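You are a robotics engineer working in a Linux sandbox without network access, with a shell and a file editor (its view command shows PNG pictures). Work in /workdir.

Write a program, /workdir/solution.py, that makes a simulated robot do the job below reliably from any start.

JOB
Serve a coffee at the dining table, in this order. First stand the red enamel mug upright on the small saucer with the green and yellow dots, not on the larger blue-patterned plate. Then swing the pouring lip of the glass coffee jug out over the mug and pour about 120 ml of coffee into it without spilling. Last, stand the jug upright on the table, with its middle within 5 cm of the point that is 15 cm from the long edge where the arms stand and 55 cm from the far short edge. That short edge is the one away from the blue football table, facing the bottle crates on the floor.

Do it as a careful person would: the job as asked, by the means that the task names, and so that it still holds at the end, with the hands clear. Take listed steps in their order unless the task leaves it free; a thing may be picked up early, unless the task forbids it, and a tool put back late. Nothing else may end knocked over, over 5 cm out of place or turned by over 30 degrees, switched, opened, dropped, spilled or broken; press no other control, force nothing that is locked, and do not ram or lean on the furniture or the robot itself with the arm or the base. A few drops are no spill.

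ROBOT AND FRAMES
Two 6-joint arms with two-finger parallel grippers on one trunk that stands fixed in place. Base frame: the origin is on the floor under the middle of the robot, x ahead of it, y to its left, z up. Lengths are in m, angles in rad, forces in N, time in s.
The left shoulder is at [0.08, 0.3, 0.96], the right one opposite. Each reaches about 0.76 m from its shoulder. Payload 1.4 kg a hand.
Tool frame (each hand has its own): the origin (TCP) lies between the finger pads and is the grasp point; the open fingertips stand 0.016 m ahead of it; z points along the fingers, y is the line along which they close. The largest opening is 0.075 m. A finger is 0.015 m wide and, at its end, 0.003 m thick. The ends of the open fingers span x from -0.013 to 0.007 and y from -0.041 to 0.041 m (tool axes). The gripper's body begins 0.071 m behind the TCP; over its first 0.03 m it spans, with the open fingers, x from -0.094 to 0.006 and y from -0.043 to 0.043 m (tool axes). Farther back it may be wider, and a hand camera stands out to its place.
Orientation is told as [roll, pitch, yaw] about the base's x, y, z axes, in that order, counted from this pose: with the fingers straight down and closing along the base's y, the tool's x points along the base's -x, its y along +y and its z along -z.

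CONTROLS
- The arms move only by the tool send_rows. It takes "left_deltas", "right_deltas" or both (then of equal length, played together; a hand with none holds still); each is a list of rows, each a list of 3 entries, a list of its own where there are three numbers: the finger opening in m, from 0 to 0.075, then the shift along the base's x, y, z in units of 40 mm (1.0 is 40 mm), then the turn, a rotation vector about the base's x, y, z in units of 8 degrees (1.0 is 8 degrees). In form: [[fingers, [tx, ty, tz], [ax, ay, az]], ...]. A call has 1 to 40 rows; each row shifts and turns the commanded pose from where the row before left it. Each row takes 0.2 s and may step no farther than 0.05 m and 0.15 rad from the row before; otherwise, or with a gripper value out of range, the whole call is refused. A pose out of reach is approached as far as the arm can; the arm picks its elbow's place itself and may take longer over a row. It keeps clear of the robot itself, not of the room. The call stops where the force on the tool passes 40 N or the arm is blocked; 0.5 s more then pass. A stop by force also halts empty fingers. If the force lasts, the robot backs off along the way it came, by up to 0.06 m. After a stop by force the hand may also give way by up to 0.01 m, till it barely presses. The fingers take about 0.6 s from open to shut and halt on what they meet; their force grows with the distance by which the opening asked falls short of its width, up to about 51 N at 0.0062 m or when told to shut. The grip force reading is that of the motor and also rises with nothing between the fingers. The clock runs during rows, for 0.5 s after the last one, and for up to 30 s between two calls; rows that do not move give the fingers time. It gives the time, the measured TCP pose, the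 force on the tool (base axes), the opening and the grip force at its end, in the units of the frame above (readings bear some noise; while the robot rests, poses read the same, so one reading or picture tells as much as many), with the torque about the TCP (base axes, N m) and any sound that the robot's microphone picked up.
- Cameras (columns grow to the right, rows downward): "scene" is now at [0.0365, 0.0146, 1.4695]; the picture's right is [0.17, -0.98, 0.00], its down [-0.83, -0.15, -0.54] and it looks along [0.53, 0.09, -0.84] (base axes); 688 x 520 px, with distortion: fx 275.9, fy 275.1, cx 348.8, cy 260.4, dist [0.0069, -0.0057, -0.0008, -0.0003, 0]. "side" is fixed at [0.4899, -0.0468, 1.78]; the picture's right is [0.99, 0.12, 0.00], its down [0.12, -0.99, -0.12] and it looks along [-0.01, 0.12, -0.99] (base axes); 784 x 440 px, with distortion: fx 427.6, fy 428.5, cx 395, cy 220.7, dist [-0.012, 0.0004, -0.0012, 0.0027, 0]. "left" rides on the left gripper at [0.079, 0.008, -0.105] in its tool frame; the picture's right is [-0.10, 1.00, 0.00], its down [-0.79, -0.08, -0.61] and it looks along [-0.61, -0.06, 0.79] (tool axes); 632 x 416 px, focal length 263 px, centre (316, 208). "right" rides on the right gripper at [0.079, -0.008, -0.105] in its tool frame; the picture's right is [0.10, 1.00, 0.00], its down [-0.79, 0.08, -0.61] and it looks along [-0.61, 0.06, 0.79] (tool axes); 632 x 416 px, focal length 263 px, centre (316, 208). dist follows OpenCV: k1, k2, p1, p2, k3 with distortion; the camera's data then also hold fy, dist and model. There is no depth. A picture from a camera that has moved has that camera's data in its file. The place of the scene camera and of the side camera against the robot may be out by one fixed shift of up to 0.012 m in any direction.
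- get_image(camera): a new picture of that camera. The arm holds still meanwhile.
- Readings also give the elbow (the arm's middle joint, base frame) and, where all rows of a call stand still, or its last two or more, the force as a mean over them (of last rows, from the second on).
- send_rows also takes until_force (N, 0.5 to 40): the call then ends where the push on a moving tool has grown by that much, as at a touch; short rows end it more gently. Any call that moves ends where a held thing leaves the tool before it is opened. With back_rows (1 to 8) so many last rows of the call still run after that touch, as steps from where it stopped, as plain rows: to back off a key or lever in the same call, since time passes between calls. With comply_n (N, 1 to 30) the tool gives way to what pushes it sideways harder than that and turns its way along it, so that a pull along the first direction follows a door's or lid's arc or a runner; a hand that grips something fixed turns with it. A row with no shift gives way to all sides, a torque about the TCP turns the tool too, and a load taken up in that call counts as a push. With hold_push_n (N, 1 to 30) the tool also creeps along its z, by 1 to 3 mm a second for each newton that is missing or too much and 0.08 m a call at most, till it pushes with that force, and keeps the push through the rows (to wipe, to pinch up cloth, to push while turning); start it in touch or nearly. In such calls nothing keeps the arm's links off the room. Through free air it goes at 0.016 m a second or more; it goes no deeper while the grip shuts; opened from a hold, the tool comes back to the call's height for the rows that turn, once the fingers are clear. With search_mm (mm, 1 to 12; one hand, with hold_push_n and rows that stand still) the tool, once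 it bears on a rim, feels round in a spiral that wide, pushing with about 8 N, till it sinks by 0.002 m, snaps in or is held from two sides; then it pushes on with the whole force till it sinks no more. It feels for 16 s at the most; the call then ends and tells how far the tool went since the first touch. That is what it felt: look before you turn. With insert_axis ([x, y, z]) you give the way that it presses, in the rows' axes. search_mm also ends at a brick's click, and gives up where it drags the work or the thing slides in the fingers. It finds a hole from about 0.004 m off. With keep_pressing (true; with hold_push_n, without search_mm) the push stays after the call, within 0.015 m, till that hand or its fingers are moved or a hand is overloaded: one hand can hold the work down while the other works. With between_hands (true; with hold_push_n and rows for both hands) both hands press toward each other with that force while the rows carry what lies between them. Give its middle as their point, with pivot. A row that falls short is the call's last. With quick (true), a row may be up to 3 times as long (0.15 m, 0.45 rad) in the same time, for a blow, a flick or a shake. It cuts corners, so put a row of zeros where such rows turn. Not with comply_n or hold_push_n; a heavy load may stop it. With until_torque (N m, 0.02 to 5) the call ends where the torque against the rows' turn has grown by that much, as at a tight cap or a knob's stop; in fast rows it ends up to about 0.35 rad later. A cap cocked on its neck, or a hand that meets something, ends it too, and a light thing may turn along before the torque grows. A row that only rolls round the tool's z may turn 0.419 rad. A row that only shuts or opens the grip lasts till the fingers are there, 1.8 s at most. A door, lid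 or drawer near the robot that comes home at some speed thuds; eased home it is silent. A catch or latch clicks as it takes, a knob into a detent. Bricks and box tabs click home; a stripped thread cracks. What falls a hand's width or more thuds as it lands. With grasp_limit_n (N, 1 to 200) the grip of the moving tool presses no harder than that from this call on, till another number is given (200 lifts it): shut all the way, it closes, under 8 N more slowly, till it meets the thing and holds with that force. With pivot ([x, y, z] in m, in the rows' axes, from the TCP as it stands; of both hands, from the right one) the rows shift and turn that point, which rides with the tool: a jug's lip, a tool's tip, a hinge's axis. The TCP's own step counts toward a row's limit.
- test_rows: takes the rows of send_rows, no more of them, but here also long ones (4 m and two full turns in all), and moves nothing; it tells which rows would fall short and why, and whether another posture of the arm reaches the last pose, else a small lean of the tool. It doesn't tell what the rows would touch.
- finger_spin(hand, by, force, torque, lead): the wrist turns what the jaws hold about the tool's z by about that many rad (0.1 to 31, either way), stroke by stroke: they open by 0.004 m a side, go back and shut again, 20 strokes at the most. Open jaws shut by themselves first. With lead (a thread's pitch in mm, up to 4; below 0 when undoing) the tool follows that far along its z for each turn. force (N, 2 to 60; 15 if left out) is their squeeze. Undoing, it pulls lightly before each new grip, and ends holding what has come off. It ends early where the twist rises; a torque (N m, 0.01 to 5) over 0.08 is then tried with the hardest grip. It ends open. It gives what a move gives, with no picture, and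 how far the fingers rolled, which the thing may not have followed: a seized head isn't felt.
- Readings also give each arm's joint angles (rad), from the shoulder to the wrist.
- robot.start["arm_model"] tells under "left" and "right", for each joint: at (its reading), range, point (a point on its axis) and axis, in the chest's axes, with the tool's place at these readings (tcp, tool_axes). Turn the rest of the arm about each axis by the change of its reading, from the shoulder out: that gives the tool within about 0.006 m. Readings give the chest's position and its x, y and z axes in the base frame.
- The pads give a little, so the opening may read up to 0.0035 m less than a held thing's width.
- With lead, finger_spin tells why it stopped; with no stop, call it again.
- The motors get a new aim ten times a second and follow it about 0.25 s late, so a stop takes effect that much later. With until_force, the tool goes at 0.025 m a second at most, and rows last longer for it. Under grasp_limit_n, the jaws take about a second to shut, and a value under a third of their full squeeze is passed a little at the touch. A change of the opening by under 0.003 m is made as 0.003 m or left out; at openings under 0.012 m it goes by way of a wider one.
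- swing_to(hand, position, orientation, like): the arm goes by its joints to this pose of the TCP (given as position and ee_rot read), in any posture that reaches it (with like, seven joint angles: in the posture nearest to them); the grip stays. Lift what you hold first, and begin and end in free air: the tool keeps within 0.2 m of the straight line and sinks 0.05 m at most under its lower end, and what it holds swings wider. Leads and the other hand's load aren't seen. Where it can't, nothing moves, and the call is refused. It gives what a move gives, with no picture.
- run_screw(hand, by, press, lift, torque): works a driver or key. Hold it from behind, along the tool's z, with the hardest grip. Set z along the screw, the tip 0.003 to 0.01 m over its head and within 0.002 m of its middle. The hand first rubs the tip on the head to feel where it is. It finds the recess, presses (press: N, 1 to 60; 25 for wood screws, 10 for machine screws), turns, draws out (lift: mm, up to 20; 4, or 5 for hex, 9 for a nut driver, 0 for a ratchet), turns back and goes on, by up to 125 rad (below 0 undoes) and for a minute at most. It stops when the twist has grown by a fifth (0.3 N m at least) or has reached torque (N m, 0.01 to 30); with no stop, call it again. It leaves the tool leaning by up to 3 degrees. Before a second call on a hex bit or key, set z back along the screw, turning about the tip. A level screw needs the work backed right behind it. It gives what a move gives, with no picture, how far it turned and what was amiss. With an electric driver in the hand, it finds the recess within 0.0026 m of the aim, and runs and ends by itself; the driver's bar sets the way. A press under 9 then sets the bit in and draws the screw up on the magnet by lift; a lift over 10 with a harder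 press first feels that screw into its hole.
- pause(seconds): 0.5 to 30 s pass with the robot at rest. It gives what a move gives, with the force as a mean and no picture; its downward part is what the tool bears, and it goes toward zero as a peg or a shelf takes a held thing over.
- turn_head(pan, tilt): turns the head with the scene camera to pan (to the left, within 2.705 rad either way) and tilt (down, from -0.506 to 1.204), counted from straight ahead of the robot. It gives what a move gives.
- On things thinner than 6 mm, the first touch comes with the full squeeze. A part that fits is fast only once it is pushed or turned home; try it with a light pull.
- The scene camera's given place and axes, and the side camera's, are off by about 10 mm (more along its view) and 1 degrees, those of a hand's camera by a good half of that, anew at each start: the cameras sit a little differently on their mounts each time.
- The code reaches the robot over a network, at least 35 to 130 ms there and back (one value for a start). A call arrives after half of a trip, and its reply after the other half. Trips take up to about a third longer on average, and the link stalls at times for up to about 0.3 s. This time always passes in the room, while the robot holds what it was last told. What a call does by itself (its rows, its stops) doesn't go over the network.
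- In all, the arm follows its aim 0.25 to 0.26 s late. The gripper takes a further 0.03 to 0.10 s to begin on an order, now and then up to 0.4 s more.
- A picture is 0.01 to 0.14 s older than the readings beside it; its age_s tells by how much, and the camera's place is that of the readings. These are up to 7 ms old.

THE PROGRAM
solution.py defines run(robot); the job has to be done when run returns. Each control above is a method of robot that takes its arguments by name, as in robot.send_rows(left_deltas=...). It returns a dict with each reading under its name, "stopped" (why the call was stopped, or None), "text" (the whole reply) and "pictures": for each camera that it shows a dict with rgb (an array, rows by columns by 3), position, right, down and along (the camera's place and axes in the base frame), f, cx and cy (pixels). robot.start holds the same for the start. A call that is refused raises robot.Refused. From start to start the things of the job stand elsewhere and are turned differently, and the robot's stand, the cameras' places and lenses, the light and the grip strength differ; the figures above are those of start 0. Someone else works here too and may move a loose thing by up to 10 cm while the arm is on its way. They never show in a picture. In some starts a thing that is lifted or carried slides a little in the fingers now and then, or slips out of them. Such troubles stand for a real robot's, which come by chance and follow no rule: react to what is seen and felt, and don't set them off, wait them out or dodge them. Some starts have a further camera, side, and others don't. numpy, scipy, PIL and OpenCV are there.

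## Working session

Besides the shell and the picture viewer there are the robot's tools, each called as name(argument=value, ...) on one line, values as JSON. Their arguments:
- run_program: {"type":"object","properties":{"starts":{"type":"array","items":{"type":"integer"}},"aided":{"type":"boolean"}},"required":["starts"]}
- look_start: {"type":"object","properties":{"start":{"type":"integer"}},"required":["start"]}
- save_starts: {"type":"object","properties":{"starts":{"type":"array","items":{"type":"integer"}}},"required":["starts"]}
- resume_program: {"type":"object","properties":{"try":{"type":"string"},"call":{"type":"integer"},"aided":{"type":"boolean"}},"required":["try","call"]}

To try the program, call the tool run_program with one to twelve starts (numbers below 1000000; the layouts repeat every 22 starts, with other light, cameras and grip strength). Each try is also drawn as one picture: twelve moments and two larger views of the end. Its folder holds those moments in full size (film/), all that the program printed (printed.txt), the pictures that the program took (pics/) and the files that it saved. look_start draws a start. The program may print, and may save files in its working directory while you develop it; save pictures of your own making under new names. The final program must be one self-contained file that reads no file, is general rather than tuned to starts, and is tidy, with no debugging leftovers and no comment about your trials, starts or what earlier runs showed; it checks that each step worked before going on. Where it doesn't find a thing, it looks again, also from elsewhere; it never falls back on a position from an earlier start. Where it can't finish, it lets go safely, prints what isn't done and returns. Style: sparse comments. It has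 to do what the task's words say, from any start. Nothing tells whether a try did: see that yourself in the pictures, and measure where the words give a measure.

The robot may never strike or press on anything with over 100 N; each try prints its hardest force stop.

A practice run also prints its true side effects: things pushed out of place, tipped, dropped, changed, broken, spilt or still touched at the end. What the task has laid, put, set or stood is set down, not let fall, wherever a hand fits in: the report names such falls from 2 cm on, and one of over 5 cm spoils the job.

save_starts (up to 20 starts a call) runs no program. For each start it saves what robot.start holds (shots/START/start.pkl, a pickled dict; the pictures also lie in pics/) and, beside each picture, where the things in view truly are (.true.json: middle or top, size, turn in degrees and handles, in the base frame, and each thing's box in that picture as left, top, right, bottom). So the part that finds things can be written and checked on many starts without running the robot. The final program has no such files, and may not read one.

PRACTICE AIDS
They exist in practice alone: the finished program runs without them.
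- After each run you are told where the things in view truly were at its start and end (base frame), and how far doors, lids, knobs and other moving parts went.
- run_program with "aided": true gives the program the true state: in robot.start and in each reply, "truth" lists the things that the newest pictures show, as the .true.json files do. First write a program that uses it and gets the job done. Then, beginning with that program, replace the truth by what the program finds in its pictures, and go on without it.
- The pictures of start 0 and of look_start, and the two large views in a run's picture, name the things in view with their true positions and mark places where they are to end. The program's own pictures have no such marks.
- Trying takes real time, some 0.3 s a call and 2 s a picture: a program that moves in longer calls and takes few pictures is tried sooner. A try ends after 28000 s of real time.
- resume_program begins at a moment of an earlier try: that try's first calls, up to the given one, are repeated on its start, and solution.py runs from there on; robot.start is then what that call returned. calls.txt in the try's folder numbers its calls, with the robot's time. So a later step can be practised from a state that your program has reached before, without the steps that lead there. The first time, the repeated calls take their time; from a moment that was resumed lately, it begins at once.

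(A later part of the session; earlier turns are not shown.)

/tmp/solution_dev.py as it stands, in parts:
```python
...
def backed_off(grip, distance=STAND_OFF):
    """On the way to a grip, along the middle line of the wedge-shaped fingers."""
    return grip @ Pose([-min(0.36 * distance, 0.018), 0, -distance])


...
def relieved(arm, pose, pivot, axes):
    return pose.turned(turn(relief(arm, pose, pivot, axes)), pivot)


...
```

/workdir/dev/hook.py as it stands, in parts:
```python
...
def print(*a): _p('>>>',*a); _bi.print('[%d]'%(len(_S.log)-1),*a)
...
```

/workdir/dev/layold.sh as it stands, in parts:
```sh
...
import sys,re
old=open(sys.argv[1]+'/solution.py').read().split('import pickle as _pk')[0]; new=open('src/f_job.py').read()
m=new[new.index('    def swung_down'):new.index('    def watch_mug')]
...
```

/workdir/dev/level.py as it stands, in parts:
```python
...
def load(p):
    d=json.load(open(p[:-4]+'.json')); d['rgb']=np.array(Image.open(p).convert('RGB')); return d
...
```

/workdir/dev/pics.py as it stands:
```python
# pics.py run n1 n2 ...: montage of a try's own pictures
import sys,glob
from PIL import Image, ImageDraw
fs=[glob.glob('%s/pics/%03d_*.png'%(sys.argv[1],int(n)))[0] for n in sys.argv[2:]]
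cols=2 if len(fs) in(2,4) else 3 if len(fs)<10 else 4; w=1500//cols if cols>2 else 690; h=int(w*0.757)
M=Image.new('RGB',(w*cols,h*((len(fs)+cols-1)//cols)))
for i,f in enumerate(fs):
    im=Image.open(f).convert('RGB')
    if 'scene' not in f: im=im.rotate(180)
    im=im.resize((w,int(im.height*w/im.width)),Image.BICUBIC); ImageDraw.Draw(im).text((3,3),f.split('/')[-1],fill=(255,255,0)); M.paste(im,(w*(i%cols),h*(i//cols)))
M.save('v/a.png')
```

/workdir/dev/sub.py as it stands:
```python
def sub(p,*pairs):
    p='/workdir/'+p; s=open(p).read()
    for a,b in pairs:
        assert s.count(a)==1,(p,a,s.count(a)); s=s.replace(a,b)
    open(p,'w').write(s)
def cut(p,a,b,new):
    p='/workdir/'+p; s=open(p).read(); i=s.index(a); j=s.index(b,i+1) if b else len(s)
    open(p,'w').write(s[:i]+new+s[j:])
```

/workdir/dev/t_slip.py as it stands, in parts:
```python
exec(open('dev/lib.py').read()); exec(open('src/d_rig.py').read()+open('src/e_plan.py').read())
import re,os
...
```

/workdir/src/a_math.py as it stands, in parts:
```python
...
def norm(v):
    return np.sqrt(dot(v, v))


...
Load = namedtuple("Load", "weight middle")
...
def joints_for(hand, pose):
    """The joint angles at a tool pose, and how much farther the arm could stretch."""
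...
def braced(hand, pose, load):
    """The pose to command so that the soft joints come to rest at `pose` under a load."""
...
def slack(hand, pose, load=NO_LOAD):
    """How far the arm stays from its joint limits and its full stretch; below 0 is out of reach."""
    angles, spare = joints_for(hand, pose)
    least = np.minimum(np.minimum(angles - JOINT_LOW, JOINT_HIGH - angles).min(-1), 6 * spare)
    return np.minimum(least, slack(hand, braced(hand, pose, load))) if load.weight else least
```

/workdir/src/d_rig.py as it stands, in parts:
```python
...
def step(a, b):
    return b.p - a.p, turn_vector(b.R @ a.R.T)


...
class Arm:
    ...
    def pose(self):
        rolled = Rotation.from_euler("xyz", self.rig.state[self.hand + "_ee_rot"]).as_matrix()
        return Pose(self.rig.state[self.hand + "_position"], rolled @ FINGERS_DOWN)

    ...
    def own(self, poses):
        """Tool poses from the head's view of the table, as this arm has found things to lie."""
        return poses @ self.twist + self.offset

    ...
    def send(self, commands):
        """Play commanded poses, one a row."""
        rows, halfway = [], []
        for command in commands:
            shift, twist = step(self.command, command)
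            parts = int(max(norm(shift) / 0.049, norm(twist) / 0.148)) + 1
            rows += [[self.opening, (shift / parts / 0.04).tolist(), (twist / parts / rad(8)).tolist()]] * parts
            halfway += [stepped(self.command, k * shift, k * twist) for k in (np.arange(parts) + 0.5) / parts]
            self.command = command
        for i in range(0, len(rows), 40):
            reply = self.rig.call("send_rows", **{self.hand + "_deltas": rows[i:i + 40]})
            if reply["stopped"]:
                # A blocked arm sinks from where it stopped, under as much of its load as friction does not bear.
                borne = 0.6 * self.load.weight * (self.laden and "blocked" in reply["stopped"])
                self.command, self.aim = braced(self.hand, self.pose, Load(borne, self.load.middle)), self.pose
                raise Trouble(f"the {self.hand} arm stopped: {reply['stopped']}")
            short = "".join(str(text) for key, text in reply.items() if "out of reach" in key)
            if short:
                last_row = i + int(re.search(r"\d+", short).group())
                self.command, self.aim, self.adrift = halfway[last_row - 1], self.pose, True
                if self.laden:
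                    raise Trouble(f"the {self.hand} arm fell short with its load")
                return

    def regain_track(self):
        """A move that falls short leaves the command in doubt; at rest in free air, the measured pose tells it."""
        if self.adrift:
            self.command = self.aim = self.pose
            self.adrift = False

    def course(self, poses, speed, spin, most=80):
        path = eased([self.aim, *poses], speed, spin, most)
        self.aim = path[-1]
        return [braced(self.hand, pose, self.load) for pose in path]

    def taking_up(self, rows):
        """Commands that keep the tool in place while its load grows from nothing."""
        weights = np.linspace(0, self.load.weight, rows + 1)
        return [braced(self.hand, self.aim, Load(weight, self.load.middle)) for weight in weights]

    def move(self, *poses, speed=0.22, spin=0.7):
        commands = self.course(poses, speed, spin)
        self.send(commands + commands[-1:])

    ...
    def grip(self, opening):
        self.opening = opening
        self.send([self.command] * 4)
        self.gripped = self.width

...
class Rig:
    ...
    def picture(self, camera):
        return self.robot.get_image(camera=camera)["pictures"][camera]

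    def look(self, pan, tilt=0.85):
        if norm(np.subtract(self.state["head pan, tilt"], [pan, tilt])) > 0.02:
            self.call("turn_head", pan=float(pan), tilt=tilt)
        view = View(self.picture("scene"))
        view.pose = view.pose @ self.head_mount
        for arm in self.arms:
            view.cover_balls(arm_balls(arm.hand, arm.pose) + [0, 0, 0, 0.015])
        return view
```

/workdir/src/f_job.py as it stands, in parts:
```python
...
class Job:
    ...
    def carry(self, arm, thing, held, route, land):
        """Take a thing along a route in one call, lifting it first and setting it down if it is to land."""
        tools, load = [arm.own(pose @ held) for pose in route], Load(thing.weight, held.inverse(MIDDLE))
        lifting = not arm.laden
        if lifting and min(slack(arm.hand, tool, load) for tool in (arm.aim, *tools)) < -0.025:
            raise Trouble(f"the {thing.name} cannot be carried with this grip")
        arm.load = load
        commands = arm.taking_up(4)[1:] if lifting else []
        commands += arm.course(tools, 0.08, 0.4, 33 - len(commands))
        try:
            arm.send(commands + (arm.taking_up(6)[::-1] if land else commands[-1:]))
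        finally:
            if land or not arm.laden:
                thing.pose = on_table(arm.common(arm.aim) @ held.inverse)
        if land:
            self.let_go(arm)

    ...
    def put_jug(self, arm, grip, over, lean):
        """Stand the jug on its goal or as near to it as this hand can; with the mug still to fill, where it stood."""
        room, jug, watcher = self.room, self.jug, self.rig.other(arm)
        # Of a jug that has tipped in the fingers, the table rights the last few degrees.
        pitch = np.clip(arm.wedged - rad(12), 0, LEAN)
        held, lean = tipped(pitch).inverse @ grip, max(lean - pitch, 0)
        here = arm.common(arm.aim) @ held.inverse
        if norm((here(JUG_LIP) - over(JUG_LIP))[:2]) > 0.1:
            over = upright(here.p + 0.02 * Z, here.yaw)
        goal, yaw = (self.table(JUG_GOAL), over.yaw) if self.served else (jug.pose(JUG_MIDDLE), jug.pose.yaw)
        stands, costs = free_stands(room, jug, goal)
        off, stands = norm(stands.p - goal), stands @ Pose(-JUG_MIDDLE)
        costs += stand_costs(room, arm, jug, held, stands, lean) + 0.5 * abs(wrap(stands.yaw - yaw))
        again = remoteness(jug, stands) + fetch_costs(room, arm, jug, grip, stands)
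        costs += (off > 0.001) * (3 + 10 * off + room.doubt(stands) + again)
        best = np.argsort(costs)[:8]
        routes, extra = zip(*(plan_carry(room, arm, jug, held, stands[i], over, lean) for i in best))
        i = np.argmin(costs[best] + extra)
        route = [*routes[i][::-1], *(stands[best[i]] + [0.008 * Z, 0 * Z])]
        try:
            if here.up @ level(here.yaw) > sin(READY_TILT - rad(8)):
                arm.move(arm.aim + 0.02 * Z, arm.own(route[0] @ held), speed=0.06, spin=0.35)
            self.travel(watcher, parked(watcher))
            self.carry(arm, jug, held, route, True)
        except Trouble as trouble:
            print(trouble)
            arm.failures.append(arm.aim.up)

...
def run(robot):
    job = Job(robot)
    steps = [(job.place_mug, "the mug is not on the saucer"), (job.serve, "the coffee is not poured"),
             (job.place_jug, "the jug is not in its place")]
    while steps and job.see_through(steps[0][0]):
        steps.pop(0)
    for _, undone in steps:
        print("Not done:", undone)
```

View /workdir/v/a.png

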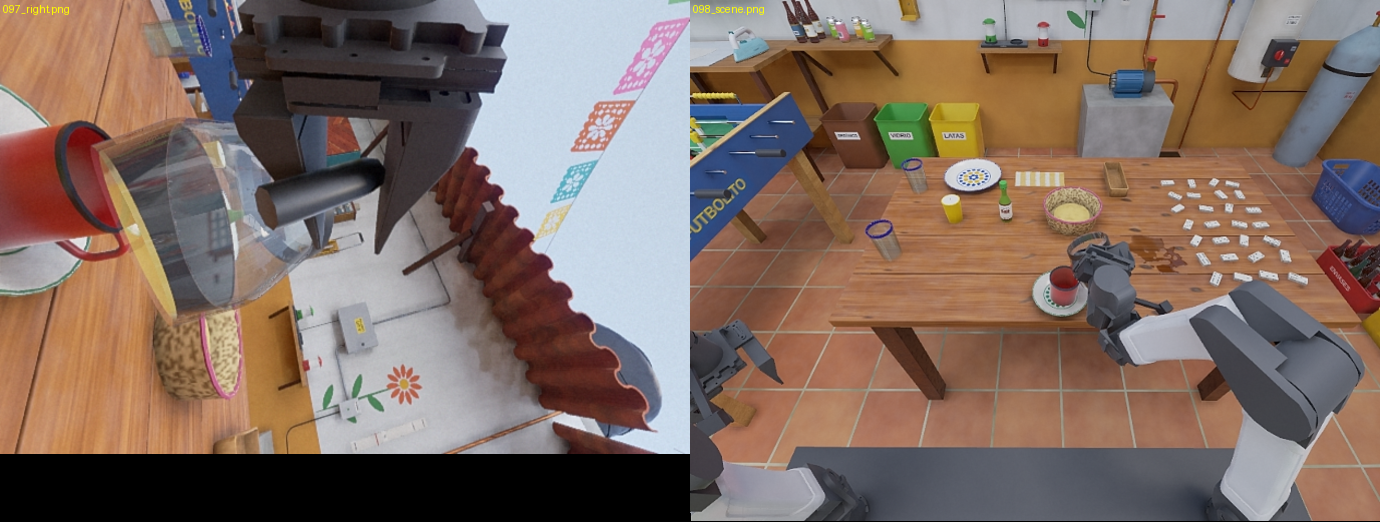

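run_program(starts=[240,241,242,243,244,245,246,247,248,249,250,251])

```text
start 240: the program ran to its end; ended at 239 s after 111 calls; force stops 0; side effects: none; picture: runs/117_start240/film.png
truly, at the start (base frame, m): enamel mug middle [0.522, -0.006, 0.799], turned -1.0 degrees; painted saucer middle [0.486, -0.161, 0.772], turned 69.0 degrees; coffee jug middle [0.467, -0.447, 0.812], turned 173.0 degrees; dining table top [0.8, -0.2, 0.76], turned 0.0 degrees; blue-rimmed glass middle [0.625, 0.42, 0.818], turned 10.0 degrees; four-six domino middle [0.523, -0.575, 0.765], turned 146.0 degrees; six-six domino middle [0.602, -0.564, 0.765], turned -169.0 degrees; blank-one domino middle [0.528, -0.656, 0.765], turned -111.0 degrees; blank-two domino middle [0.685, -0.568, 0.765], turned 143.0 degrees; citronella candle middle [0.8, 0.25, 0.802], turned 0.0 degrees; palm basket middle [0.8, -0.239, 0.796], turned 0.0 degrees; tostada middle [0.8, -0.239, 0.783], turned -180.0 degrees; tostada middle [0.8, -0.239, 0.779], turned 0.0 degrees; tostada middle [0.8, -0.239, 0.771], turned -144.0 degrees; one-three domino middle [0.61, -0.648, 0.765], turned 95.0 degrees
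truly, at the end (base frame, m): enamel mug middle [0.499, -0.166, 0.807], turned 4.0 degrees; painted saucer middle [0.486, -0.161, 0.772], turned 69.0 degrees; coffee jug middle [0.526, -0.389, 0.812], turned 0.0 degrees; dining table top [0.8, -0.2, 0.76], turned 0.0 degrees; four-six domino middle [0.523, -0.575, 0.765], turned 146.0 degrees; blank-one domino middle [0.528, -0.656, 0.765], turned -111.0 degrees

start 241: the program ran to its end; ended at 574 s after 273 calls; force stops 0; side effects: coffee maker jug tipped; spilled 256 ml or g; domino was pushed out of place; domino was pushed out of place; domino was pushed out of place; coffee maker jug was dropped, not set down; picture: runs/117_start241/film.png
truly, at the start (base frame, m): enamel mug middle [0.607, 0.286, 0.799], turned -71.0 degrees; painted saucer middle [0.546, 0.055, 0.772], turned -82.0 degrees; coffee jug middle [0.594, -0.184, 0.812], turned -28.0 degrees; dining table top [0.9, -0.05, 0.76], turned 0.0 degrees; four-six domino middle [0.623, -0.425, 0.765], turned 146.0 degrees; blank-one domino middle [0.628, -0.506, 0.765], turned -111.0 degrees; six-six domino middle [0.702, -0.414, 0.765], turned -169.0 degrees; one-three domino middle [0.71, -0.498, 0.765], turned 95.0 degrees; one-two domino middle [0.636, -0.586, 0.765], turned 72.0 degrees; green chilli sauce bottle middle [0.808, 0.28, 0.837], turned -90.0 degrees; blank-two domino middle [0.785, -0.418, 0.765], turned 143.0 degrees; blue-rimmed glass middle [0.725, 0.57, 0.818], turned 10.0 degrees; two-five domino middle [0.713, -0.583, 0.765], turned 116.0 degrees; two-six domino middle [0.625, -0.668, 0.765], turned 58.0 degrees
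truly, at the end (base frame, m): enamel mug middle [0.559, 0.047, 0.807], turned -23.0 degrees; painted saucer middle [0.546, 0.055, 0.772], turned -82.0 degrees; coffee jug middle [0.698, -0.46, 0.804], turned -173.0 degrees; dining table top [0.9, -0.05, 0.76], turned 0.0 degrees
the left arm stopped: stopped in row 15 (left hand): the held thing left the tool; the commanded pose is now the measured one
the load has slipped in the right hand
the right arm stopped: stopped in row 34 (right hand): the arm was blocked; the commanded pose is now the measured one
the right arm stopped: stopped in row 34 (right hand): the arm was blocked; the commanded pose is now the measured one
the load has slipped in the right hand
the right arm stopped: stopped in row 34 (right hand): the arm was blocked; the commanded pose is now the measured one
the right arm stopped: stopped in row 34 (right hand): the arm was blocked; the commanded pose is now the measured one
the jug is not to be seen on the table
the jug is not to be seen on the table
the jug is not to be seen on the table
the jug is not to be seen on the table
Not done: the coffee is not poured
Not done: the jug is not in its place

start 242: the program ran to its end; ended at 173 s after 87 calls; force stops 0; side effects: none; picture: runs/117_start242/film.png
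truly, at the start (base frame, m): enamel mug middle [0.479, 0.267, 0.799], turned -42.0 degrees; painted saucer middle [0.509, 0.034, 0.772], turned -30.0 degrees; coffee jug middle [0.663, -0.167, 0.812], turned -56.0 degrees; dining table top [0.813, 0.177, 0.76], turned 45.0 degrees; green chilli sauce bottle middle [0.558, 0.388, 0.837], turned -45.0 degrees; citronella candle middle [0.495, 0.495, 0.802], turned 45.0 degrees; blue-rimmed glass middle [0.251, 0.491, 0.818], turned 55.0 degrees; palm basket middle [0.721, 0.226, 0.796], turned 45.0 degrees; tostada middle [0.721, 0.225, 0.783], turned -135.0 degrees; tostada middle [0.72, 0.225, 0.779], turned 45.0 degrees; tostada middle [0.72, 0.226, 0.771], turned -99.0 degrees
truly, at the end (base frame, m): enamel mug middle [0.521, 0.033, 0.807], turned 40.0 degrees; painted saucer middle [0.509, 0.034, 0.772], turned -30.0 degrees; coffee jug middle [0.744, -0.165, 0.812], turned -22.0 degrees; dining table top [0.813, 0.177, 0.76], turned 45.0 degrees; blue-rimmed glass middle [0.251, 0.491, 0.818], turned 55.0 degrees; citronella candle middle [0.495, 0.495, 0.802], turned 45.0 degrees; green chilli sauce bottle middle [0.558, 0.388, 0.837], turned -45.0 degrees; blue-rimmed glass middle [0.499, 0.739, 0.818], turned -136.0 degrees

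start 243: the program ran to its end; ended at 242 s after 115 calls; force stops 0; side effects: none; picture: runs/117_start243/film.png
truly, at the start (base frame, m): enamel mug middle [0.534, 0.272, 0.799], turned 64.0 degrees; painted saucer middle [0.551, 0.085, 0.772], turned -96.0 degrees; coffee jug middle [0.558, -0.121, 0.812], turned -1.0 degrees; dining table top [0.9, -0.05, 0.76], turned 0.0 degrees; four-six domino middle [0.623, -0.425, 0.765], turned 146.0 degrees; blank-one domino middle [0.628, -0.506, 0.765], turned -111.0 degrees; six-six domino middle [0.702, -0.414, 0.765], turned -169.0 degrees; one-three domino middle [0.71, -0.498, 0.765], turned 95.0 degrees; green chilli sauce bottle middle [0.781, 0.28, 0.837], turned -90.0 degrees; one-two domino middle [0.636, -0.586, 0.765], turned 72.0 degrees; blank-two domino middle [0.785, -0.418, 0.765], turned 143.0 degrees; blue-rimmed glass middle [0.725, 0.57, 0.818], turned 10.0 degrees; two-five domino middle [0.713, -0.583, 0.765], turned 116.0 degrees; two-six domino middle [0.625, -0.668, 0.765], turned 58.0 degrees
truly, at the end (base frame, m): enamel mug middle [0.563, 0.077, 0.807], turned 8.0 degrees; painted saucer middle [0.551, 0.085, 0.772], turned -96.0 degrees; coffee jug middle [0.598, -0.224, 0.812], turned -77.0 degrees; dining table top [0.9, -0.05, 0.76], turned 0.0 degrees
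the mug has been moved

start 244: the program ran to its end; ended at 194 s after 97 calls; force stops 0; side effects: none; picture: runs/117_start244/film.png
truly, at the start (base frame, m): enamel mug middle [0.516, 0.253, 0.799], turned -177.0 degrees; painted saucer middle [0.576, -0.089, 0.772], turned -133.0 degrees; coffee jug middle [0.666, -0.274, 0.812], turned -89.0 degrees; dining table top [0.85, -0.15, 0.76], turned 0.0 degrees; four-six domino middle [0.573, -0.525, 0.765], turned 146.0 degrees; blue-rimmed glass middle [0.675, 0.47, 0.818], turned 10.0 degrees; six-six domino middle [0.652, -0.514, 0.765], turned -169.0 degrees; blank-one domino middle [0.578, -0.606, 0.765], turned -111.0 degrees; one-three domino middle [0.66, -0.598, 0.765], turned 95.0 degrees; blank-two domino middle [0.735, -0.518, 0.765], turned 143.0 degrees; one-two domino middle [0.586, -0.686, 0.765], turned 72.0 degrees
truly, at the end (base frame, m): enamel mug middle [0.555, -0.095, 0.807], turned -174.0 degrees; painted saucer middle [0.576, -0.089, 0.772], turned -133.0 degrees; coffee jug middle [0.574, -0.326, 0.812], turned 24.0 degrees; dining table top [0.85, -0.15, 0.76], turned 0.0 degrees; four-six domino middle [0.573, -0.525, 0.765], turned 146.0 degrees; blank-one domino middle [0.578, -0.606, 0.765], turned -111.0 degrees

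start 245: the program ran to its end; ended at 243 s after 116 calls; force stops 0; side effects: none; picture: runs/117_start245/film.png
truly, at the start (base frame, m): enamel mug middle [0.653, 0.267, 0.799], turned 140.0 degrees; painted saucer middle [0.543, -0.04, 0.772], turned 166.0 degrees; coffee jug middle [0.5, -0.261, 0.812], turned -151.0 degrees; dining table top [0.85, -0.15, 0.76], turned 0.0 degrees; four-six domino middle [0.573, -0.525, 0.765], turned 146.0 degrees; blue-rimmed glass middle [0.675, 0.47, 0.818], turned 10.0 degrees; six-six domino middle [0.652, -0.514, 0.765], turned -169.0 degrees; blank-one domino middle [0.578, -0.606, 0.765], turned -111.0 degrees; one-three domino middle [0.66, -0.598, 0.765], turned 95.0 degrees; blank-two domino middle [0.735, -0.518, 0.765], turned 143.0 degrees; one-two domino middle [0.586, -0.686, 0.765], turned 72.0 degrees
truly, at the end (base frame, m): enamel mug middle [0.522, -0.046, 0.807], turned 174.0 degrees; painted saucer middle [0.543, -0.04, 0.772], turned 167.0 degrees; coffee jug middle [0.572, -0.319, 0.812], turned -79.0 degrees; dining table top [0.85, -0.15, 0.76], turned 0.0 degrees; four-six domino middle [0.573, -0.525, 0.765], turned 146.0 degrees; blank-one domino middle [0.578, -0.606, 0.765], turned -111.0 degrees

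start 246: the program ran to its end; ended at 212 s after 100 calls; force stops 0; side effects: none; picture: runs/117_start246/film.png
truly, at the start (base frame, m): enamel mug middle [0.631, 0.414, 0.799], turned -62.0 degrees; painted saucer middle [0.533, 0.186, 0.772], turned -159.0 degrees; coffee jug middle [0.682, -0.104, 0.812], turned 77.0 degrees; dining table top [0.85, 0.0, 0.76], turned 0.0 degrees; four-six domino middle [0.573, -0.375, 0.765], turned 146.0 degrees; blank-one domino middle [0.578, -0.456, 0.765], turned -111.0 degrees; six-six domino middle [0.652, -0.364, 0.765], turned -169.0 degrees; one-three domino middle [0.66, -0.448, 0.765], turned 95.0 degrees; one-two domino middle [0.586, -0.536, 0.765], turned 72.0 degrees; blank-two domino middle [0.735, -0.368, 0.765], turned 143.0 degrees; two-five domino middle [0.663, -0.533, 0.765], turned 116.0 degrees; two-six domino middle [0.575, -0.618, 0.765], turned 58.0 degrees; three-four domino middle [0.736, -0.45, 0.765], turned 100.0 degrees; blue-rimmed glass middle [0.675, 0.62, 0.818], turned 10.0 degrees; blank-three domino middle [0.735, -0.527, 0.765], turned 155.0 degrees; three-three domino middle [0.814, -0.367, 0.765], turned 149.0 degrees
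truly, at the end (base frame, m): enamel mug middle [0.544, 0.17, 0.807], turned -20.0 degrees; painted saucer middle [0.533, 0.186, 0.772], turned -159.0 degrees; coffee jug middle [0.577, -0.149, 0.812], turned -148.0 degrees; dining table top [0.85, 0.0, 0.76], turned 0.0 degrees; blank-one domino middle [0.578, -0.456, 0.765], turned -111.0 degrees; four-six domino middle [0.573, -0.375, 0.765], turned 146.0 degrees; one-two domino middle [0.586, -0.536, 0.765], turned 72.0 degrees; two-six domino middle [0.575, -0.618, 0.765], turned 58.0 degrees

start 247: the program ran to its end; ended at 277 s after 138 calls; force stops 0; side effects: none; picture: runs/117_start247/film.png
truly, at the start (base frame, m): enamel mug middle [0.539, 0.303, 0.799], turned -49.0 degrees; painted saucer middle [0.556, 0.112, 0.772], turned -117.0 degrees; coffee jug middle [0.627, -0.161, 0.812], turned 55.0 degrees; dining table top [0.9, -0.05, 0.76], turned 0.0 degrees; blank-one domino middle [0.628, -0.506, 0.765], turned -111.0 degrees; six-six domino middle [0.702, -0.414, 0.765], turned -169.0 degrees; green chilli sauce bottle middle [0.777, 0.28, 0.837], turned -90.0 degrees; one-two domino middle [0.636, -0.586, 0.765], turned 72.0 degrees; blank-two domino middle [0.785, -0.418, 0.765], turned 143.0 degrees; blue-rimmed glass middle [0.725, 0.57, 0.818], turned 10.0 degrees; two-five domino middle [0.713, -0.583, 0.765], turned 116.0 degrees; two-six domino middle [0.625, -0.668, 0.765], turned 58.0 degrees
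truly, at the end (base frame, m): enamel mug middle [0.567, 0.106, 0.807], turned -8.0 degrees; painted saucer middle [0.556, 0.112, 0.772], turned -117.0 degrees; coffee jug middle [0.621, -0.212, 0.812], turned -169.0 degrees; dining table top [0.9, -0.05, 0.76], turned 0.0 degrees
the right arm stopped: stopped in row 15 (right hand): the held thing left the tool; the commanded pose is now the measured one

start 248: the program ran to its end; ended at 342 s after 169 calls; force stops 0; side effects: none; picture: runs/117_start248/film.png
truly, at the start (base frame, m): enamel mug middle [0.62, 0.31, 0.799], turned 22.0 degrees; painted saucer middle [0.525, 0.087, 0.772], turned 150.0 degrees; coffee jug middle [0.556, -0.18, 0.812], turned 146.0 degrees; dining table top [0.85, -0.1, 0.76], turned 0.0 degrees; four-six domino middle [0.573, -0.475, 0.765], turned 146.0 degrees; six-six domino middle [0.652, -0.464, 0.765], turned -169.0 degrees; blank-one domino middle [0.578, -0.556, 0.765], turned -111.0 degrees; blue-rimmed glass middle [0.675, 0.52, 0.818], turned 10.0 degrees; one-three domino middle [0.66, -0.548, 0.765], turned 95.0 degrees; blank-two domino middle [0.735, -0.468, 0.765], turned 143.0 degrees; one-two domino middle [0.586, -0.636, 0.765], turned 72.0 degrees; three-four domino middle [0.736, -0.55, 0.765], turned 100.0 degrees; two-five domino middle [0.663, -0.633, 0.765], turned 116.0 degrees
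truly, at the end (base frame, m): enamel mug middle [0.538, 0.086, 0.807], turned 19.0 degrees; painted saucer middle [0.525, 0.087, 0.772], turned 150.0 degrees; coffee jug middle [0.582, -0.282, 0.812], turned 16.0 degrees; dining table top [0.85, -0.1, 0.76], turned 0.0 degrees; four-six domino middle [0.573, -0.475, 0.765], turned 146.0 degrees; blank-one domino middle [0.578, -0.556, 0.765], turned -111.0 degrees
the left arm stopped: stopped in row 16 (left hand): the held thing left the tool; the commanded pose is now the measured one
the mug is not where it was expected
the right arm stopped: stopped in row 20 (right hand): the held thing left the tool; the commanded pose is now the measured one

start 249: the program ran to its end; ended at 215 s after 105 calls; force stops 0; side effects: none; picture: runs/117_start249/film.png
truly, at the start (base frame, m): enamel mug middle [0.528, 0.284, 0.799], turned -92.0 degrees; painted saucer middle [0.553, 0.043, 0.772], turned -14.0 degrees; coffee jug middle [0.616, -0.261, 0.812], turned -128.0 degrees; dining table top [0.9, -0.15, 0.76], turned 0.0 degrees; four-six domino middle [0.623, -0.525, 0.765], turned 146.0 degrees; blue-rimmed glass middle [0.725, 0.47, 0.818], turned 10.0 degrees; blank-one domino middle [0.628, -0.606, 0.765], turned -111.0 degrees; green chilli sauce bottle middle [0.781, 0.18, 0.837], turned -90.0 degrees; one-three domino middle [0.71, -0.598, 0.765], turned 95.0 degrees
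truly, at the end (base frame, m): enamel mug middle [0.527, 0.035, 0.807], turned -168.0 degrees; painted saucer middle [0.553, 0.043, 0.772], turned -14.0 degrees; coffee jug middle [0.609, -0.326, 0.812], turned -71.0 degrees; dining table top [0.9, -0.15, 0.76], turned 0.0 degrees
the mug has been moved

start 250: the program ran to its end; ended at 202 s after 98 calls; force stops 0; side effects: none; picture: runs/117_start250/film.png
truly, at the start (base frame, m): enamel mug middle [0.587, 0.212, 0.799], turned -11.0 degrees; painted saucer middle [0.563, -0.061, 0.772], turned -148.0 degrees; coffee jug middle [0.612, -0.357, 0.812], turned -116.0 degrees; dining table top [0.9, -0.15, 0.76], turned 0.0 degrees; four-six domino middle [0.623, -0.525, 0.765], turned 146.0 degrees; blue-rimmed glass middle [0.725, 0.47, 0.818], turned 10.0 degrees; six-six domino middle [0.702, -0.514, 0.765], turned -169.0 degrees; blank-one domino middle [0.628, -0.606, 0.765], turned -111.0 degrees; one-three domino middle [0.71, -0.598, 0.765], turned 95.0 degrees
truly, at the end (base frame, m): enamel mug middle [0.576, -0.075, 0.807], turned -19.0 degrees; painted saucer middle [0.563, -0.061, 0.772], turned -148.0 degrees; coffee jug middle [0.629, -0.327, 0.812], turned -68.0 degrees; dining table top [0.9, -0.15, 0.76], turned 0.0 degrees

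start 251: the program ran to its end; ended at 218 s after 104 calls; force stops 0; side effects: none; picture: runs/117_start251/film.png
truly, at the start (base frame, m): enamel mug middle [0.576, 0.41, 0.799], turned 51.0 degrees; painted saucer middle [0.564, 0.112, 0.772], turned 138.0 degrees; coffee jug middle [0.668, -0.151, 0.812], turned 46.0 degrees; dining table top [0.9, 0.05, 0.76], turned 0.0 degrees; four-six domino middle [0.623, -0.325, 0.765], turned 146.0 degrees; blank-one domino middle [0.628, -0.406, 0.765], turned -111.0 degrees; one-two domino middle [0.636, -0.486, 0.765], turned 72.0 degrees; six-six domino middle [0.702, -0.314, 0.765], turned -169.0 degrees; one-three domino middle [0.71, -0.398, 0.765], turned 95.0 degrees; two-six domino middle [0.625, -0.568, 0.765], turned 58.0 degrees; blank-two domino middle [0.785, -0.318, 0.765], turned 143.0 degrees; three-four domino middle [0.786, -0.4, 0.765], turned 100.0 degrees; two-two domino middle [0.716, -0.577, 0.765], turned -17.0 degrees
truly, at the end (base frame, m): enamel mug middle [0.578, 0.109, 0.807], turned 6.0 degrees; painted saucer middle [0.564, 0.112, 0.772], turned 138.0 degrees; coffee jug middle [0.642, -0.101, 0.812], turned -145.0 degrees; dining table top [0.9, 0.05, 0.76], turned 0.0 degrees
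```

```bash
cd /workdir && python dev/level.py 117; sed -n '75,230p' runs/117_start241/calls.txt | tr '\n' ';' | sed 's/send_rows/R/g; s/get_image/I/g; s/ s / /g; s/turn_head/H/g'
```

```text
117_start240 127_left.png q 0.76 ml 115
117_start241 264_left.png q 0.73 ml 123
117_start242 100_left.png q 0.68 ml 121
117_start243 113_left.png q 0.73 ml 118
117_start244 110_left.png q 0.75 ml 125
117_start245 134_left.png q 0.74 ml 124
117_start246 115_right.png q 0.70 ml 121
117_start247 137_right.png q 0.71 ml 127
117_start248 169_left.png q 0.73 ml 112
117_start249 120_left.png q 0.70 ml 121
117_start250 113_left.png q 0.72 ml 121
117_start251 119_right.png q 0.64 ml 112
75 119.2 I;76 126.8 R;77 128.3 R;78 130.5 R;79 134.5 R;80 134.6 I;81 144.4 R;82 144.5 I;83 147.5 R;84 148.5 R;85 149.5 R;86 149.5 I;87 151.5 R;88 152.5 R;89 153.5 R;90 153.5 I;91 155.2 R;92 156.1 R;93 157.1 R;94 157.2 I;95 159.1 R;96 159.2 I;97 167.1 R;98 170.5 R;99 174.1 R;100 181.5 R;101 183.1 R;102 185.3 R;103 191.1 R;104 191.2 I;105 200.0 R;106 200.0 I;107 203.7 R;108 204.6 R;109 204.7 I;110 206.7 R;111 207.6 R;112 208.6 R;113 208.7 I;114 210.3 R;115 211.3 R;116 212.3 R;117 212.3 I;118 214.1 R;119 214.2 I;120 223.0 R;121 232.1 R;122 233.7 R;123 235.8 R;124 241.7 R;125 241.7 I;126 250.8 R;127 250.9 I;128 254.2 R;129 255.1 R;130 256.1 R;131 256.2 I;132 258.2 R;133 259.2 R;134 260.2 R;135 260.2 I;136 261.9 R;137 262.9 R;138 262.9 I;139 264.9 R;140 265.0 I;141 273.7 R;142 282.5 R;143 284.1 R;144 286.2 R;145 291.5 R;146 291.6 I;147 300.8 R;148 300.9 I;149 303.8 R;150 304.8 R;151 305.8 R;152 305.9 I;153 307.8 R;154 307.9 I;155 309.3 R;156 309.4 I;157 311.1 R;158 311.2 I;159 319.4 R;160 322.7 R;161 326.3 R;162 333.3 R;163 334.9 R;164 337.0 R;165 342.3 R;166 342.3 I;167 350.7 R;168 350.8 I;169 353.8 R;170 354.8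 R;171 354.9 I;172 356.9 R;173 356.9 I;174 358.3 R;175 359.3 R;176 359.4 I;177 361.1 R;178 361.2 I;179 369.9 R;180 378.9 R;181 380.4 R;182 382.6 R;183 387.9 R;184 387.9 I;185 396.5 R;186 396.5 I;187 399.5 R;188 400.4 R;189 400.5 I;190 402.5 R;191 402.5 I;192 404.2 R;193 404.3 I;194 406.4 R;195 406.5 I;196 415.1 R;197 424.1 R;198 425.7 R;199 427.9 R;200 433.1 R;201 433.2 I;202 443.5 R;203 443.6 I;204 446.5 R;205 447.5 R;206 448.4 R;207 448.5 I;208 450.6 R;209 451.5 R;210 451.6 I;211 453.2 R;212 453.3 I;213 455.4 R;214 455.5 I;215 463.7 R;216 469.2 R;217 472.6 R;218 472.7 I;219 477.9 R;220 477.9 I;221 480.8 R;222 480.9 I;223 486.6 R;224 486.7 I;225 489.9 R;226 490.0 I;227 495.1 R;228 495.2 I;229 501.2 R;230 506.7 R;
```

View /workdir/runs/117_start241/film.png

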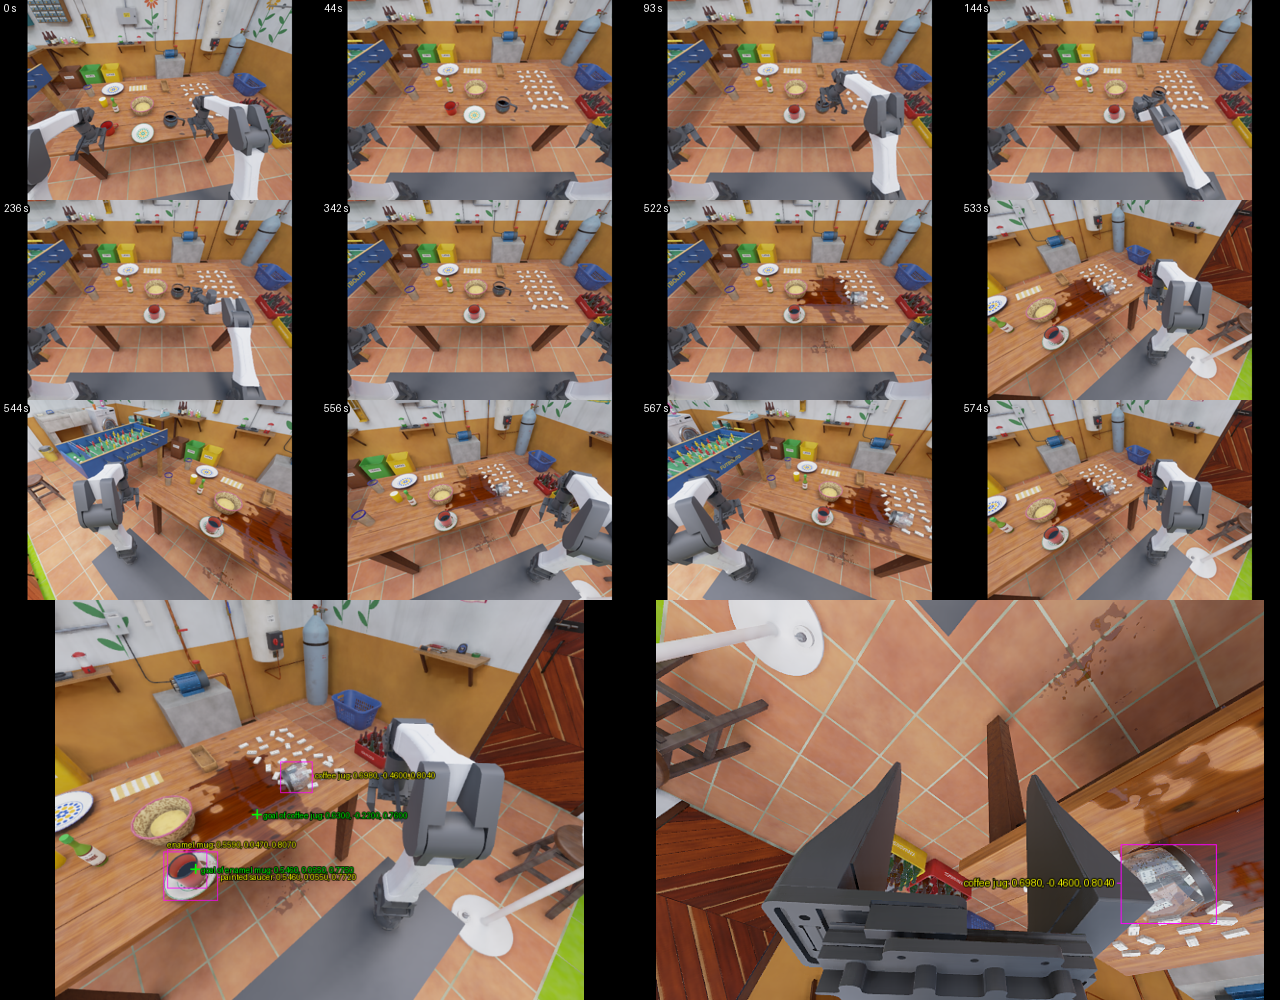

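```bash
cd /workdir && sed -n '229,240p' runs/117_start241/calls.txt | tr '\n' ';'; ls runs/117_start241/pics | grep png | tail -48 | head -26 | tr '\n' ' '; ls runs/117_start241/film; cat > solution.py <<'E'
def show(r):
    print(r['time'],r['right_position'],r['right_ee_rot'],r['right_joint angles'],r['right_width'],r['right_contact_force'],r['stopped'],[ (k,r[k]) for k in r if 'reach' in k or 'sound' in k])
    for t in r.get('truth',[]):
        if 'jug' in t['name']: print('   ',t['centre'],t['tilt'],t['yaw'],t['foot_top_z'])
def run(robot):
    s=robot.start
    show(s)
    for c in ('right','scene'): r=robot.get_image(camera=c)
    show({**s,**r})
E
```

```text
229 501.2 s send_rows;230 506.7 s send_rows;231 513.0 s send_rows;232 514.6 s send_rows;233 516.8 s send_rows;234 522.1 s send_rows;235 522.1 s get_image;236 526.0 s turn_head;237 526.0 s get_image;238 528.1 s turn_head;239 528.2 s get_image;240 530.4 s turn_head;181_right.png 184_right.png 186_right.png 188_right.png 197_scene.png 199_right.png 202_right.png 204_right.png 207_right.png 210_right.png 217_scene.png 219_right.png 222_right.png 224_right.png 226_right.png 228_right.png 235_scene.png 237_right.png 241_right.png 244_right.png 246_right.png 248_right.png 253_left.png 255_left.png 257_left.png 259_left.png 00_0s.png
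01_44s.png
02_93s.png
03_144s.png
04_236s.png
05_342s.png
06_522s.png
07_533s.png
08_544s.png
09_556s.png
10_567s.png
11_574s.png
```

resume_program(try="117_start241", call=231, aided=true)

```text
start 241: the program ran to its end; ended at 513 s after 2 calls; force stops 0; side effects: coffee maker jug is still touched; picture: runs/118_start241/film.png
truly, at the start (base frame, m): enamel mug middle [0.607, 0.286, 0.799], turned -71.0 degrees; painted saucer middle [0.546, 0.055, 0.772], turned -82.0 degrees; coffee jug middle [0.594, -0.184, 0.812], turned -28.0 degrees; dining table top [0.9, -0.05, 0.76], turned 0.0 degrees; four-six domino middle [0.623, -0.425, 0.765], turned 146.0 degrees; blank-one domino middle [0.628, -0.506, 0.765], turned -111.0 degrees; six-six domino middle [0.702, -0.414, 0.765], turned -169.0 degrees; one-three domino middle [0.71, -0.498, 0.765], turned 95.0 degrees; one-two domino middle [0.636, -0.586, 0.765], turned 72.0 degrees; green chilli sauce bottle middle [0.808, 0.28, 0.837], turned -90.0 degrees; blank-two domino middle [0.785, -0.418, 0.765], turned 143.0 degrees; blue-rimmed glass middle [0.725, 0.57, 0.818], turned 10.0 degrees; two-five domino middle [0.713, -0.583, 0.765], turned 116.0 degrees; two-six domino middle [0.625, -0.668, 0.765], turned 58.0 degrees
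truly, at the end (base frame, m): enamel mug middle [0.559, 0.047, 0.807], turned -23.0 degrees; painted saucer middle [0.546, 0.055, 0.772], turned -82.0 degrees; coffee jug middle [0.602, -0.227, 0.821], turned -67.0 degrees; dining table top [0.9, -0.05, 0.76], turned 0.0 degrees; four-six domino middle [0.623, -0.425, 0.765], turned 146.0 degrees; six-six domino middle [0.702, -0.416, 0.765], turned -170.0 degrees; blank-one domino middle [0.628, -0.506, 0.765], turned -111.0 degrees; blank-two domino middle [0.785, -0.418, 0.765], turned 143.0 degrees; one-three domino middle [0.71, -0.498, 0.765], turned 95.0 degrees; three-four domino middle [0.786, -0.5, 0.765], turned 100.0 degrees; three-three domino middle [0.864, -0.417, 0.765], turned 149.0 degrees; one-two domino middle [0.636, -0.586, 0.765], turned 72.0 degrees; two-five domino middle [0.713, -0.583, 0.765], turned 116.0 degrees; palm basket middle [0.808, 0.05, 0.796], turned 0.0 degrees; tostada middle [0.808, 0.05, 0.783], turned 180.0 degrees; one-four domino middle [0.865, -0.499, 0.765], turned 102.0 degrees
513.0 [0.5534, -0.2556, 0.874] [-1.511, -0.087, 0.876] [0.438, 0.941, 0.0, 1.911, -1.143, 2.693, -1.358] 0.0143 [0.4, 0.5, -2.5] None []
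    [0.602, -0.227, 0.821] 9 -67.0 [0.756, 0.886]
513.0 [0.5534, -0.2556, 0.874] [-1.511, -0.087, 0.876] [0.438, 0.941, 0.0, 1.911, -1.143, 2.693, -1.358] 0.0143 [0.4, 0.5, -2.5] None []
    [0.602, -0.227, 0.821] 9 -67.0 [0.756, 0.886]
```

```bash
cd /workdir; ls runs/118_start241/pics; python dev/pics.py runs/118_start241 $(ls runs/118_start241/pics | grep png | cut -c1-3 | tail -2); ./mk; cp solution.py /tmp/clean.py; cat > dev/t241.py <<'E'

def run(robot):
    np.set_printoptions(precision=3,suppress=True)
    rig=Rig(robot); arm=rig.arms[1]; arm.opening=0
    def show(tag):
        r=robot.get_image(camera='right')
        j=[t for t in r['truth'] if 'jug' in t['name']]
        print(tag,arm.pose.p,rig.state['right_ee_rot'],arm.width,rig.state['right_contact_force'],j and (j[0]['centre'],j[0]['tilt'],j[0]['yaw'],j[0]['foot_top_z']))
    show('start')
    arm.grip(min(arm.width+0.032,0.06)); show('open')
    way=backed_off(arm.aim,0.05),backed_off(arm.aim)
    print('slack',[slack('right',p) for p in (arm.aim,*way)],[joints_for('right',p)[0] for p in way])
    for p in way:
        q=relieved(arm,p,p.p,[X,Y,Z]); print('relief',np.degrees(step(p,q)[1]))
        arm.move(q,speed=0.1); show('back')
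E
./mk dev/t241.py
```

```text
273_right.json
273_right.png
274_scene.json
274_scene.png
```

View /workdir/v/a.png

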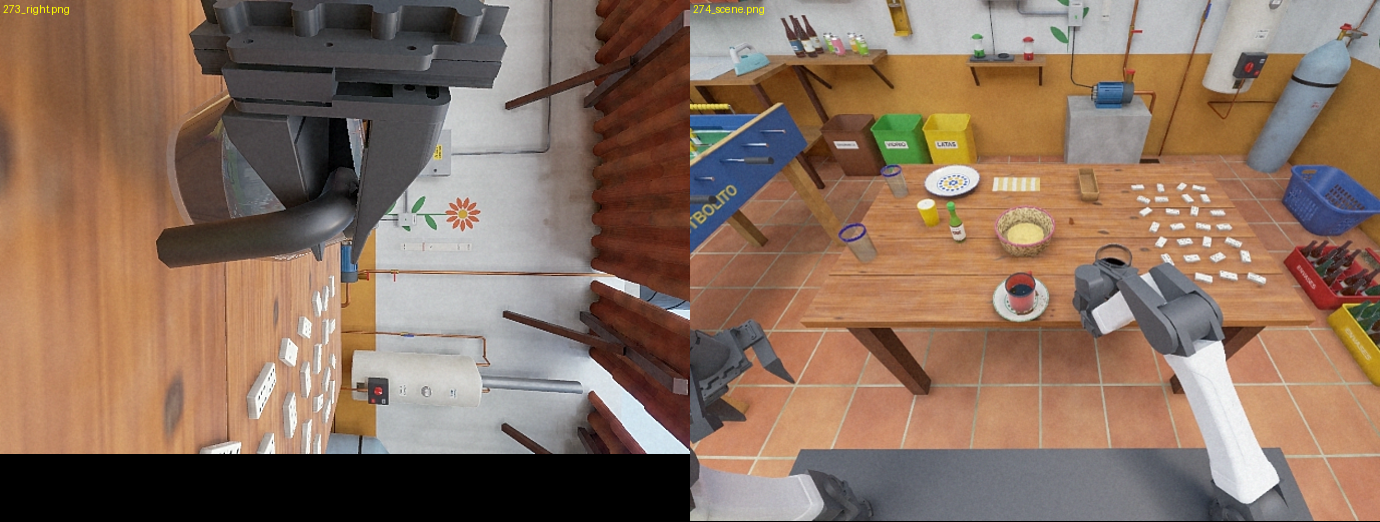

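resume_program(try="117_start241", call=231, aided=true)

```text
start 241: the program ran to its end; ended at 518 s after 7 calls; force stops 0; side effects: coffee maker jug is still touched; picture: runs/119_start241/film.png
truly, at the start (base frame, m): enamel mug middle [0.607, 0.286, 0.799], turned -71.0 degrees; painted saucer middle [0.546, 0.055, 0.772], turned -82.0 degrees; coffee jug middle [0.594, -0.184, 0.812], turned -28.0 degrees; dining table top [0.9, -0.05, 0.76], turned 0.0 degrees; four-six domino middle [0.623, -0.425, 0.765], turned 146.0 degrees; blank-one domino middle [0.628, -0.506, 0.765], turned -111.0 degrees; six-six domino middle [0.702, -0.414, 0.765], turned -169.0 degrees; one-three domino middle [0.71, -0.498, 0.765], turned 95.0 degrees; one-two domino middle [0.636, -0.586, 0.765], turned 72.0 degrees; green chilli sauce bottle middle [0.808, 0.28, 0.837], turned -90.0 degrees; blank-two domino middle [0.785, -0.418, 0.765], turned 143.0 degrees; blue-rimmed glass middle [0.725, 0.57, 0.818], turned 10.0 degrees; two-five domino middle [0.713, -0.583, 0.765], turned 116.0 degrees; two-six domino middle [0.625, -0.668, 0.765], turned 58.0 degrees
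truly, at the end (base frame, m): enamel mug middle [0.559, 0.047, 0.807], turned -23.0 degrees; painted saucer middle [0.546, 0.055, 0.772], turned -82.0 degrees; coffee jug middle [0.564, -0.201, 0.813], turned -98.0 degrees; dining table top [0.9, -0.05, 0.76], turned 0.0 degrees; four-six domino middle [0.623, -0.425, 0.765], turned 146.0 degrees; six-six domino middle [0.702, -0.416, 0.765], turned -170.0 degrees; blank-one domino middle [0.628, -0.506, 0.765], turned -111.0 degrees; blank-two domino middle [0.785, -0.418, 0.765], turned 143.0 degrees; one-three domino middle [0.71, -0.498, 0.765], turned 95.0 degrees; palm basket middle [0.808, 0.05, 0.796], turned 0.0 degrees; tostada middle [0.808, 0.05, 0.783], turned 180.0 degrees; tostada middle [0.808, 0.05, 0.779], turned 0.0 degrees; tostada middle [0.808, 0.05, 0.775], turned 36.0 degrees; tostada middle [0.808, 0.05, 0.771], turned -144.0 degrees; three-four domino middle [0.786, -0.5, 0.765], turned 100.0 degrees; one-two domino middle [0.636, -0.586, 0.765], turned 72.0 degrees
start [ 0.554 -0.256  0.874] [-1.511, -0.092, 0.875] 0.014 [-1.0, -0.1, -0.4] ([0.602, -0.227, 0.821], 9, -68.0, [0.756, 0.886])
open [ 0.552 -0.257  0.878] [-1.532, -0.131, 0.857] 0.0462 [-1.8, -0.6, -1.5] ([0.602, -0.227, 0.813], 0, -74.0, [0.76, 0.865])
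slack [np.float64(0.38774525007180727), np.float64(0.28551996145498126), np.float64(0.2088125469456048)] [array([ 0.559,  0.913,  1.923, -1.079,  2.814, -1.302]), array([ 0.637,  0.876,  1.973, -1.035,  2.891, -1.243])]
relief [0. 0. 0.]
back [ 0.531 -0.214  0.879] [-1.533, -0.129, 0.876] 0.0462 [4.7, 1.4, -4.9] ([0.59, -0.212, 0.812], 0, -89.0, [0.76, 0.865])
relief [0. 0. 0.]
back [ 0.504 -0.19   0.878] [-1.527, -0.117, 0.89] 0.0465 [5.6, 0.5, -6.2] ([0.564, -0.201, 0.813], 0, -98.0, [0.76, 0.865])
```

```bash
cd /workdir && python - <<'E'
exec(open('dev/sub.py').read())
sub('src/d_rig.py',
('''                self.command, self.aim = braced(self.hand, self.pose, Load(borne, self.load.middle)), self.pose
''','''                self.command, self.aim = braced(self.hand, self.pose, Load(borne, self.load.middle)), self.pose
                self.adrift = borne > 0
'''),
('''        """A move that falls short leaves the command in doubt; at rest in free air, the measured pose tells it."""''',
 '''        """A move that ends early leaves the command in doubt; at rest in free air, the measured pose tells it."""'''),
('''    def move(self, *poses, speed=0.22, spin=0.7):
''','''    def resting(self):
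        """A command to end on: one too far above the tool counts as a block, and friction bears what it lacks."""
        sag = norm(braced(self.hand, self.aim, self.load).p - self.aim.p)
        return braced(self.hand, self.aim, Load(self.load.weight / max(sag / 0.055, 1), self.load.middle))

    def move(self, *poses, speed=0.22, spin=0.7):
'''))
sub('src/f_job.py',
('arm.taking_up(6)[::-1] if land else commands[-1:]))','arm.taking_up(6)[::-1] if land else [arm.resting()]))'),
('''                arm.move(arm.aim + 0.02 * Z, arm.own(route[0] @ held), speed=0.06, spin=0.35)
''','''                arm.send(arm.course([arm.aim + 0.02 * Z, arm.own(route[0] @ held)], 0.06, 0.35) + [arm.resting()])
'''),
('''    for _, undone in steps:
        print("Not done:", undone)''','''    for work, undone in steps:
        if work != job.serve or not job.served:
            print("Not done:", undone)'''))
E
./mk dev/hook.py; awk 'length>120' src/*.py; grep -h -A1 "took jug.*w 0.01[2-9]" runs/09[6-8]*/trace.txt | grep -o "gap [0-9]*" | sort -k2 -n | uniq -c | tr '\n' ';'; grep -h -A1 "took jug.*w 0.01[2-9]" runs/098_start200/trace.txt runs/10[0-4]*/trace.txt | grep carried
```

```text
      1 gap 42;      1 gap 45;      1 gap 46;      2 gap 50;      4 gap 51;      1 gap 52;      2 gap 53;      3 gap 54;      1 gap 56;      6 gap 57;      3 gap 58;      4 gap 59;      2 gap 60;      1 gap 61;      2 gap 63;      2 gap 64;[77 128s] carried right w 0.0165 err [ 5  2 22] [ 5. -5. -0.] gap 42 F [3.4, 1.8, -7.5]
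[77 128s] carried right w 0.0165 err [ 5  2 22] [ 5. -5. -0.] gap 42 F [3.4, 1.8, -7.5]
[77 128s] carried right w 0.0165 err [ 5  2 22] [ 5. -5. -0.] gap 42 F [3.4, 1.8, -7.5]
[97 174s] carried right w 0.0136 err [ 2  0 28] [ 6. -5.  0.] gap 31 F [-1.4, -2.7, -3.1]
[80 154s] carried right w 0.0166 err [ 2 -1 28] [ 6. -4. -0.] gap 36 F [-3.1, -3.7, -4.0]
```

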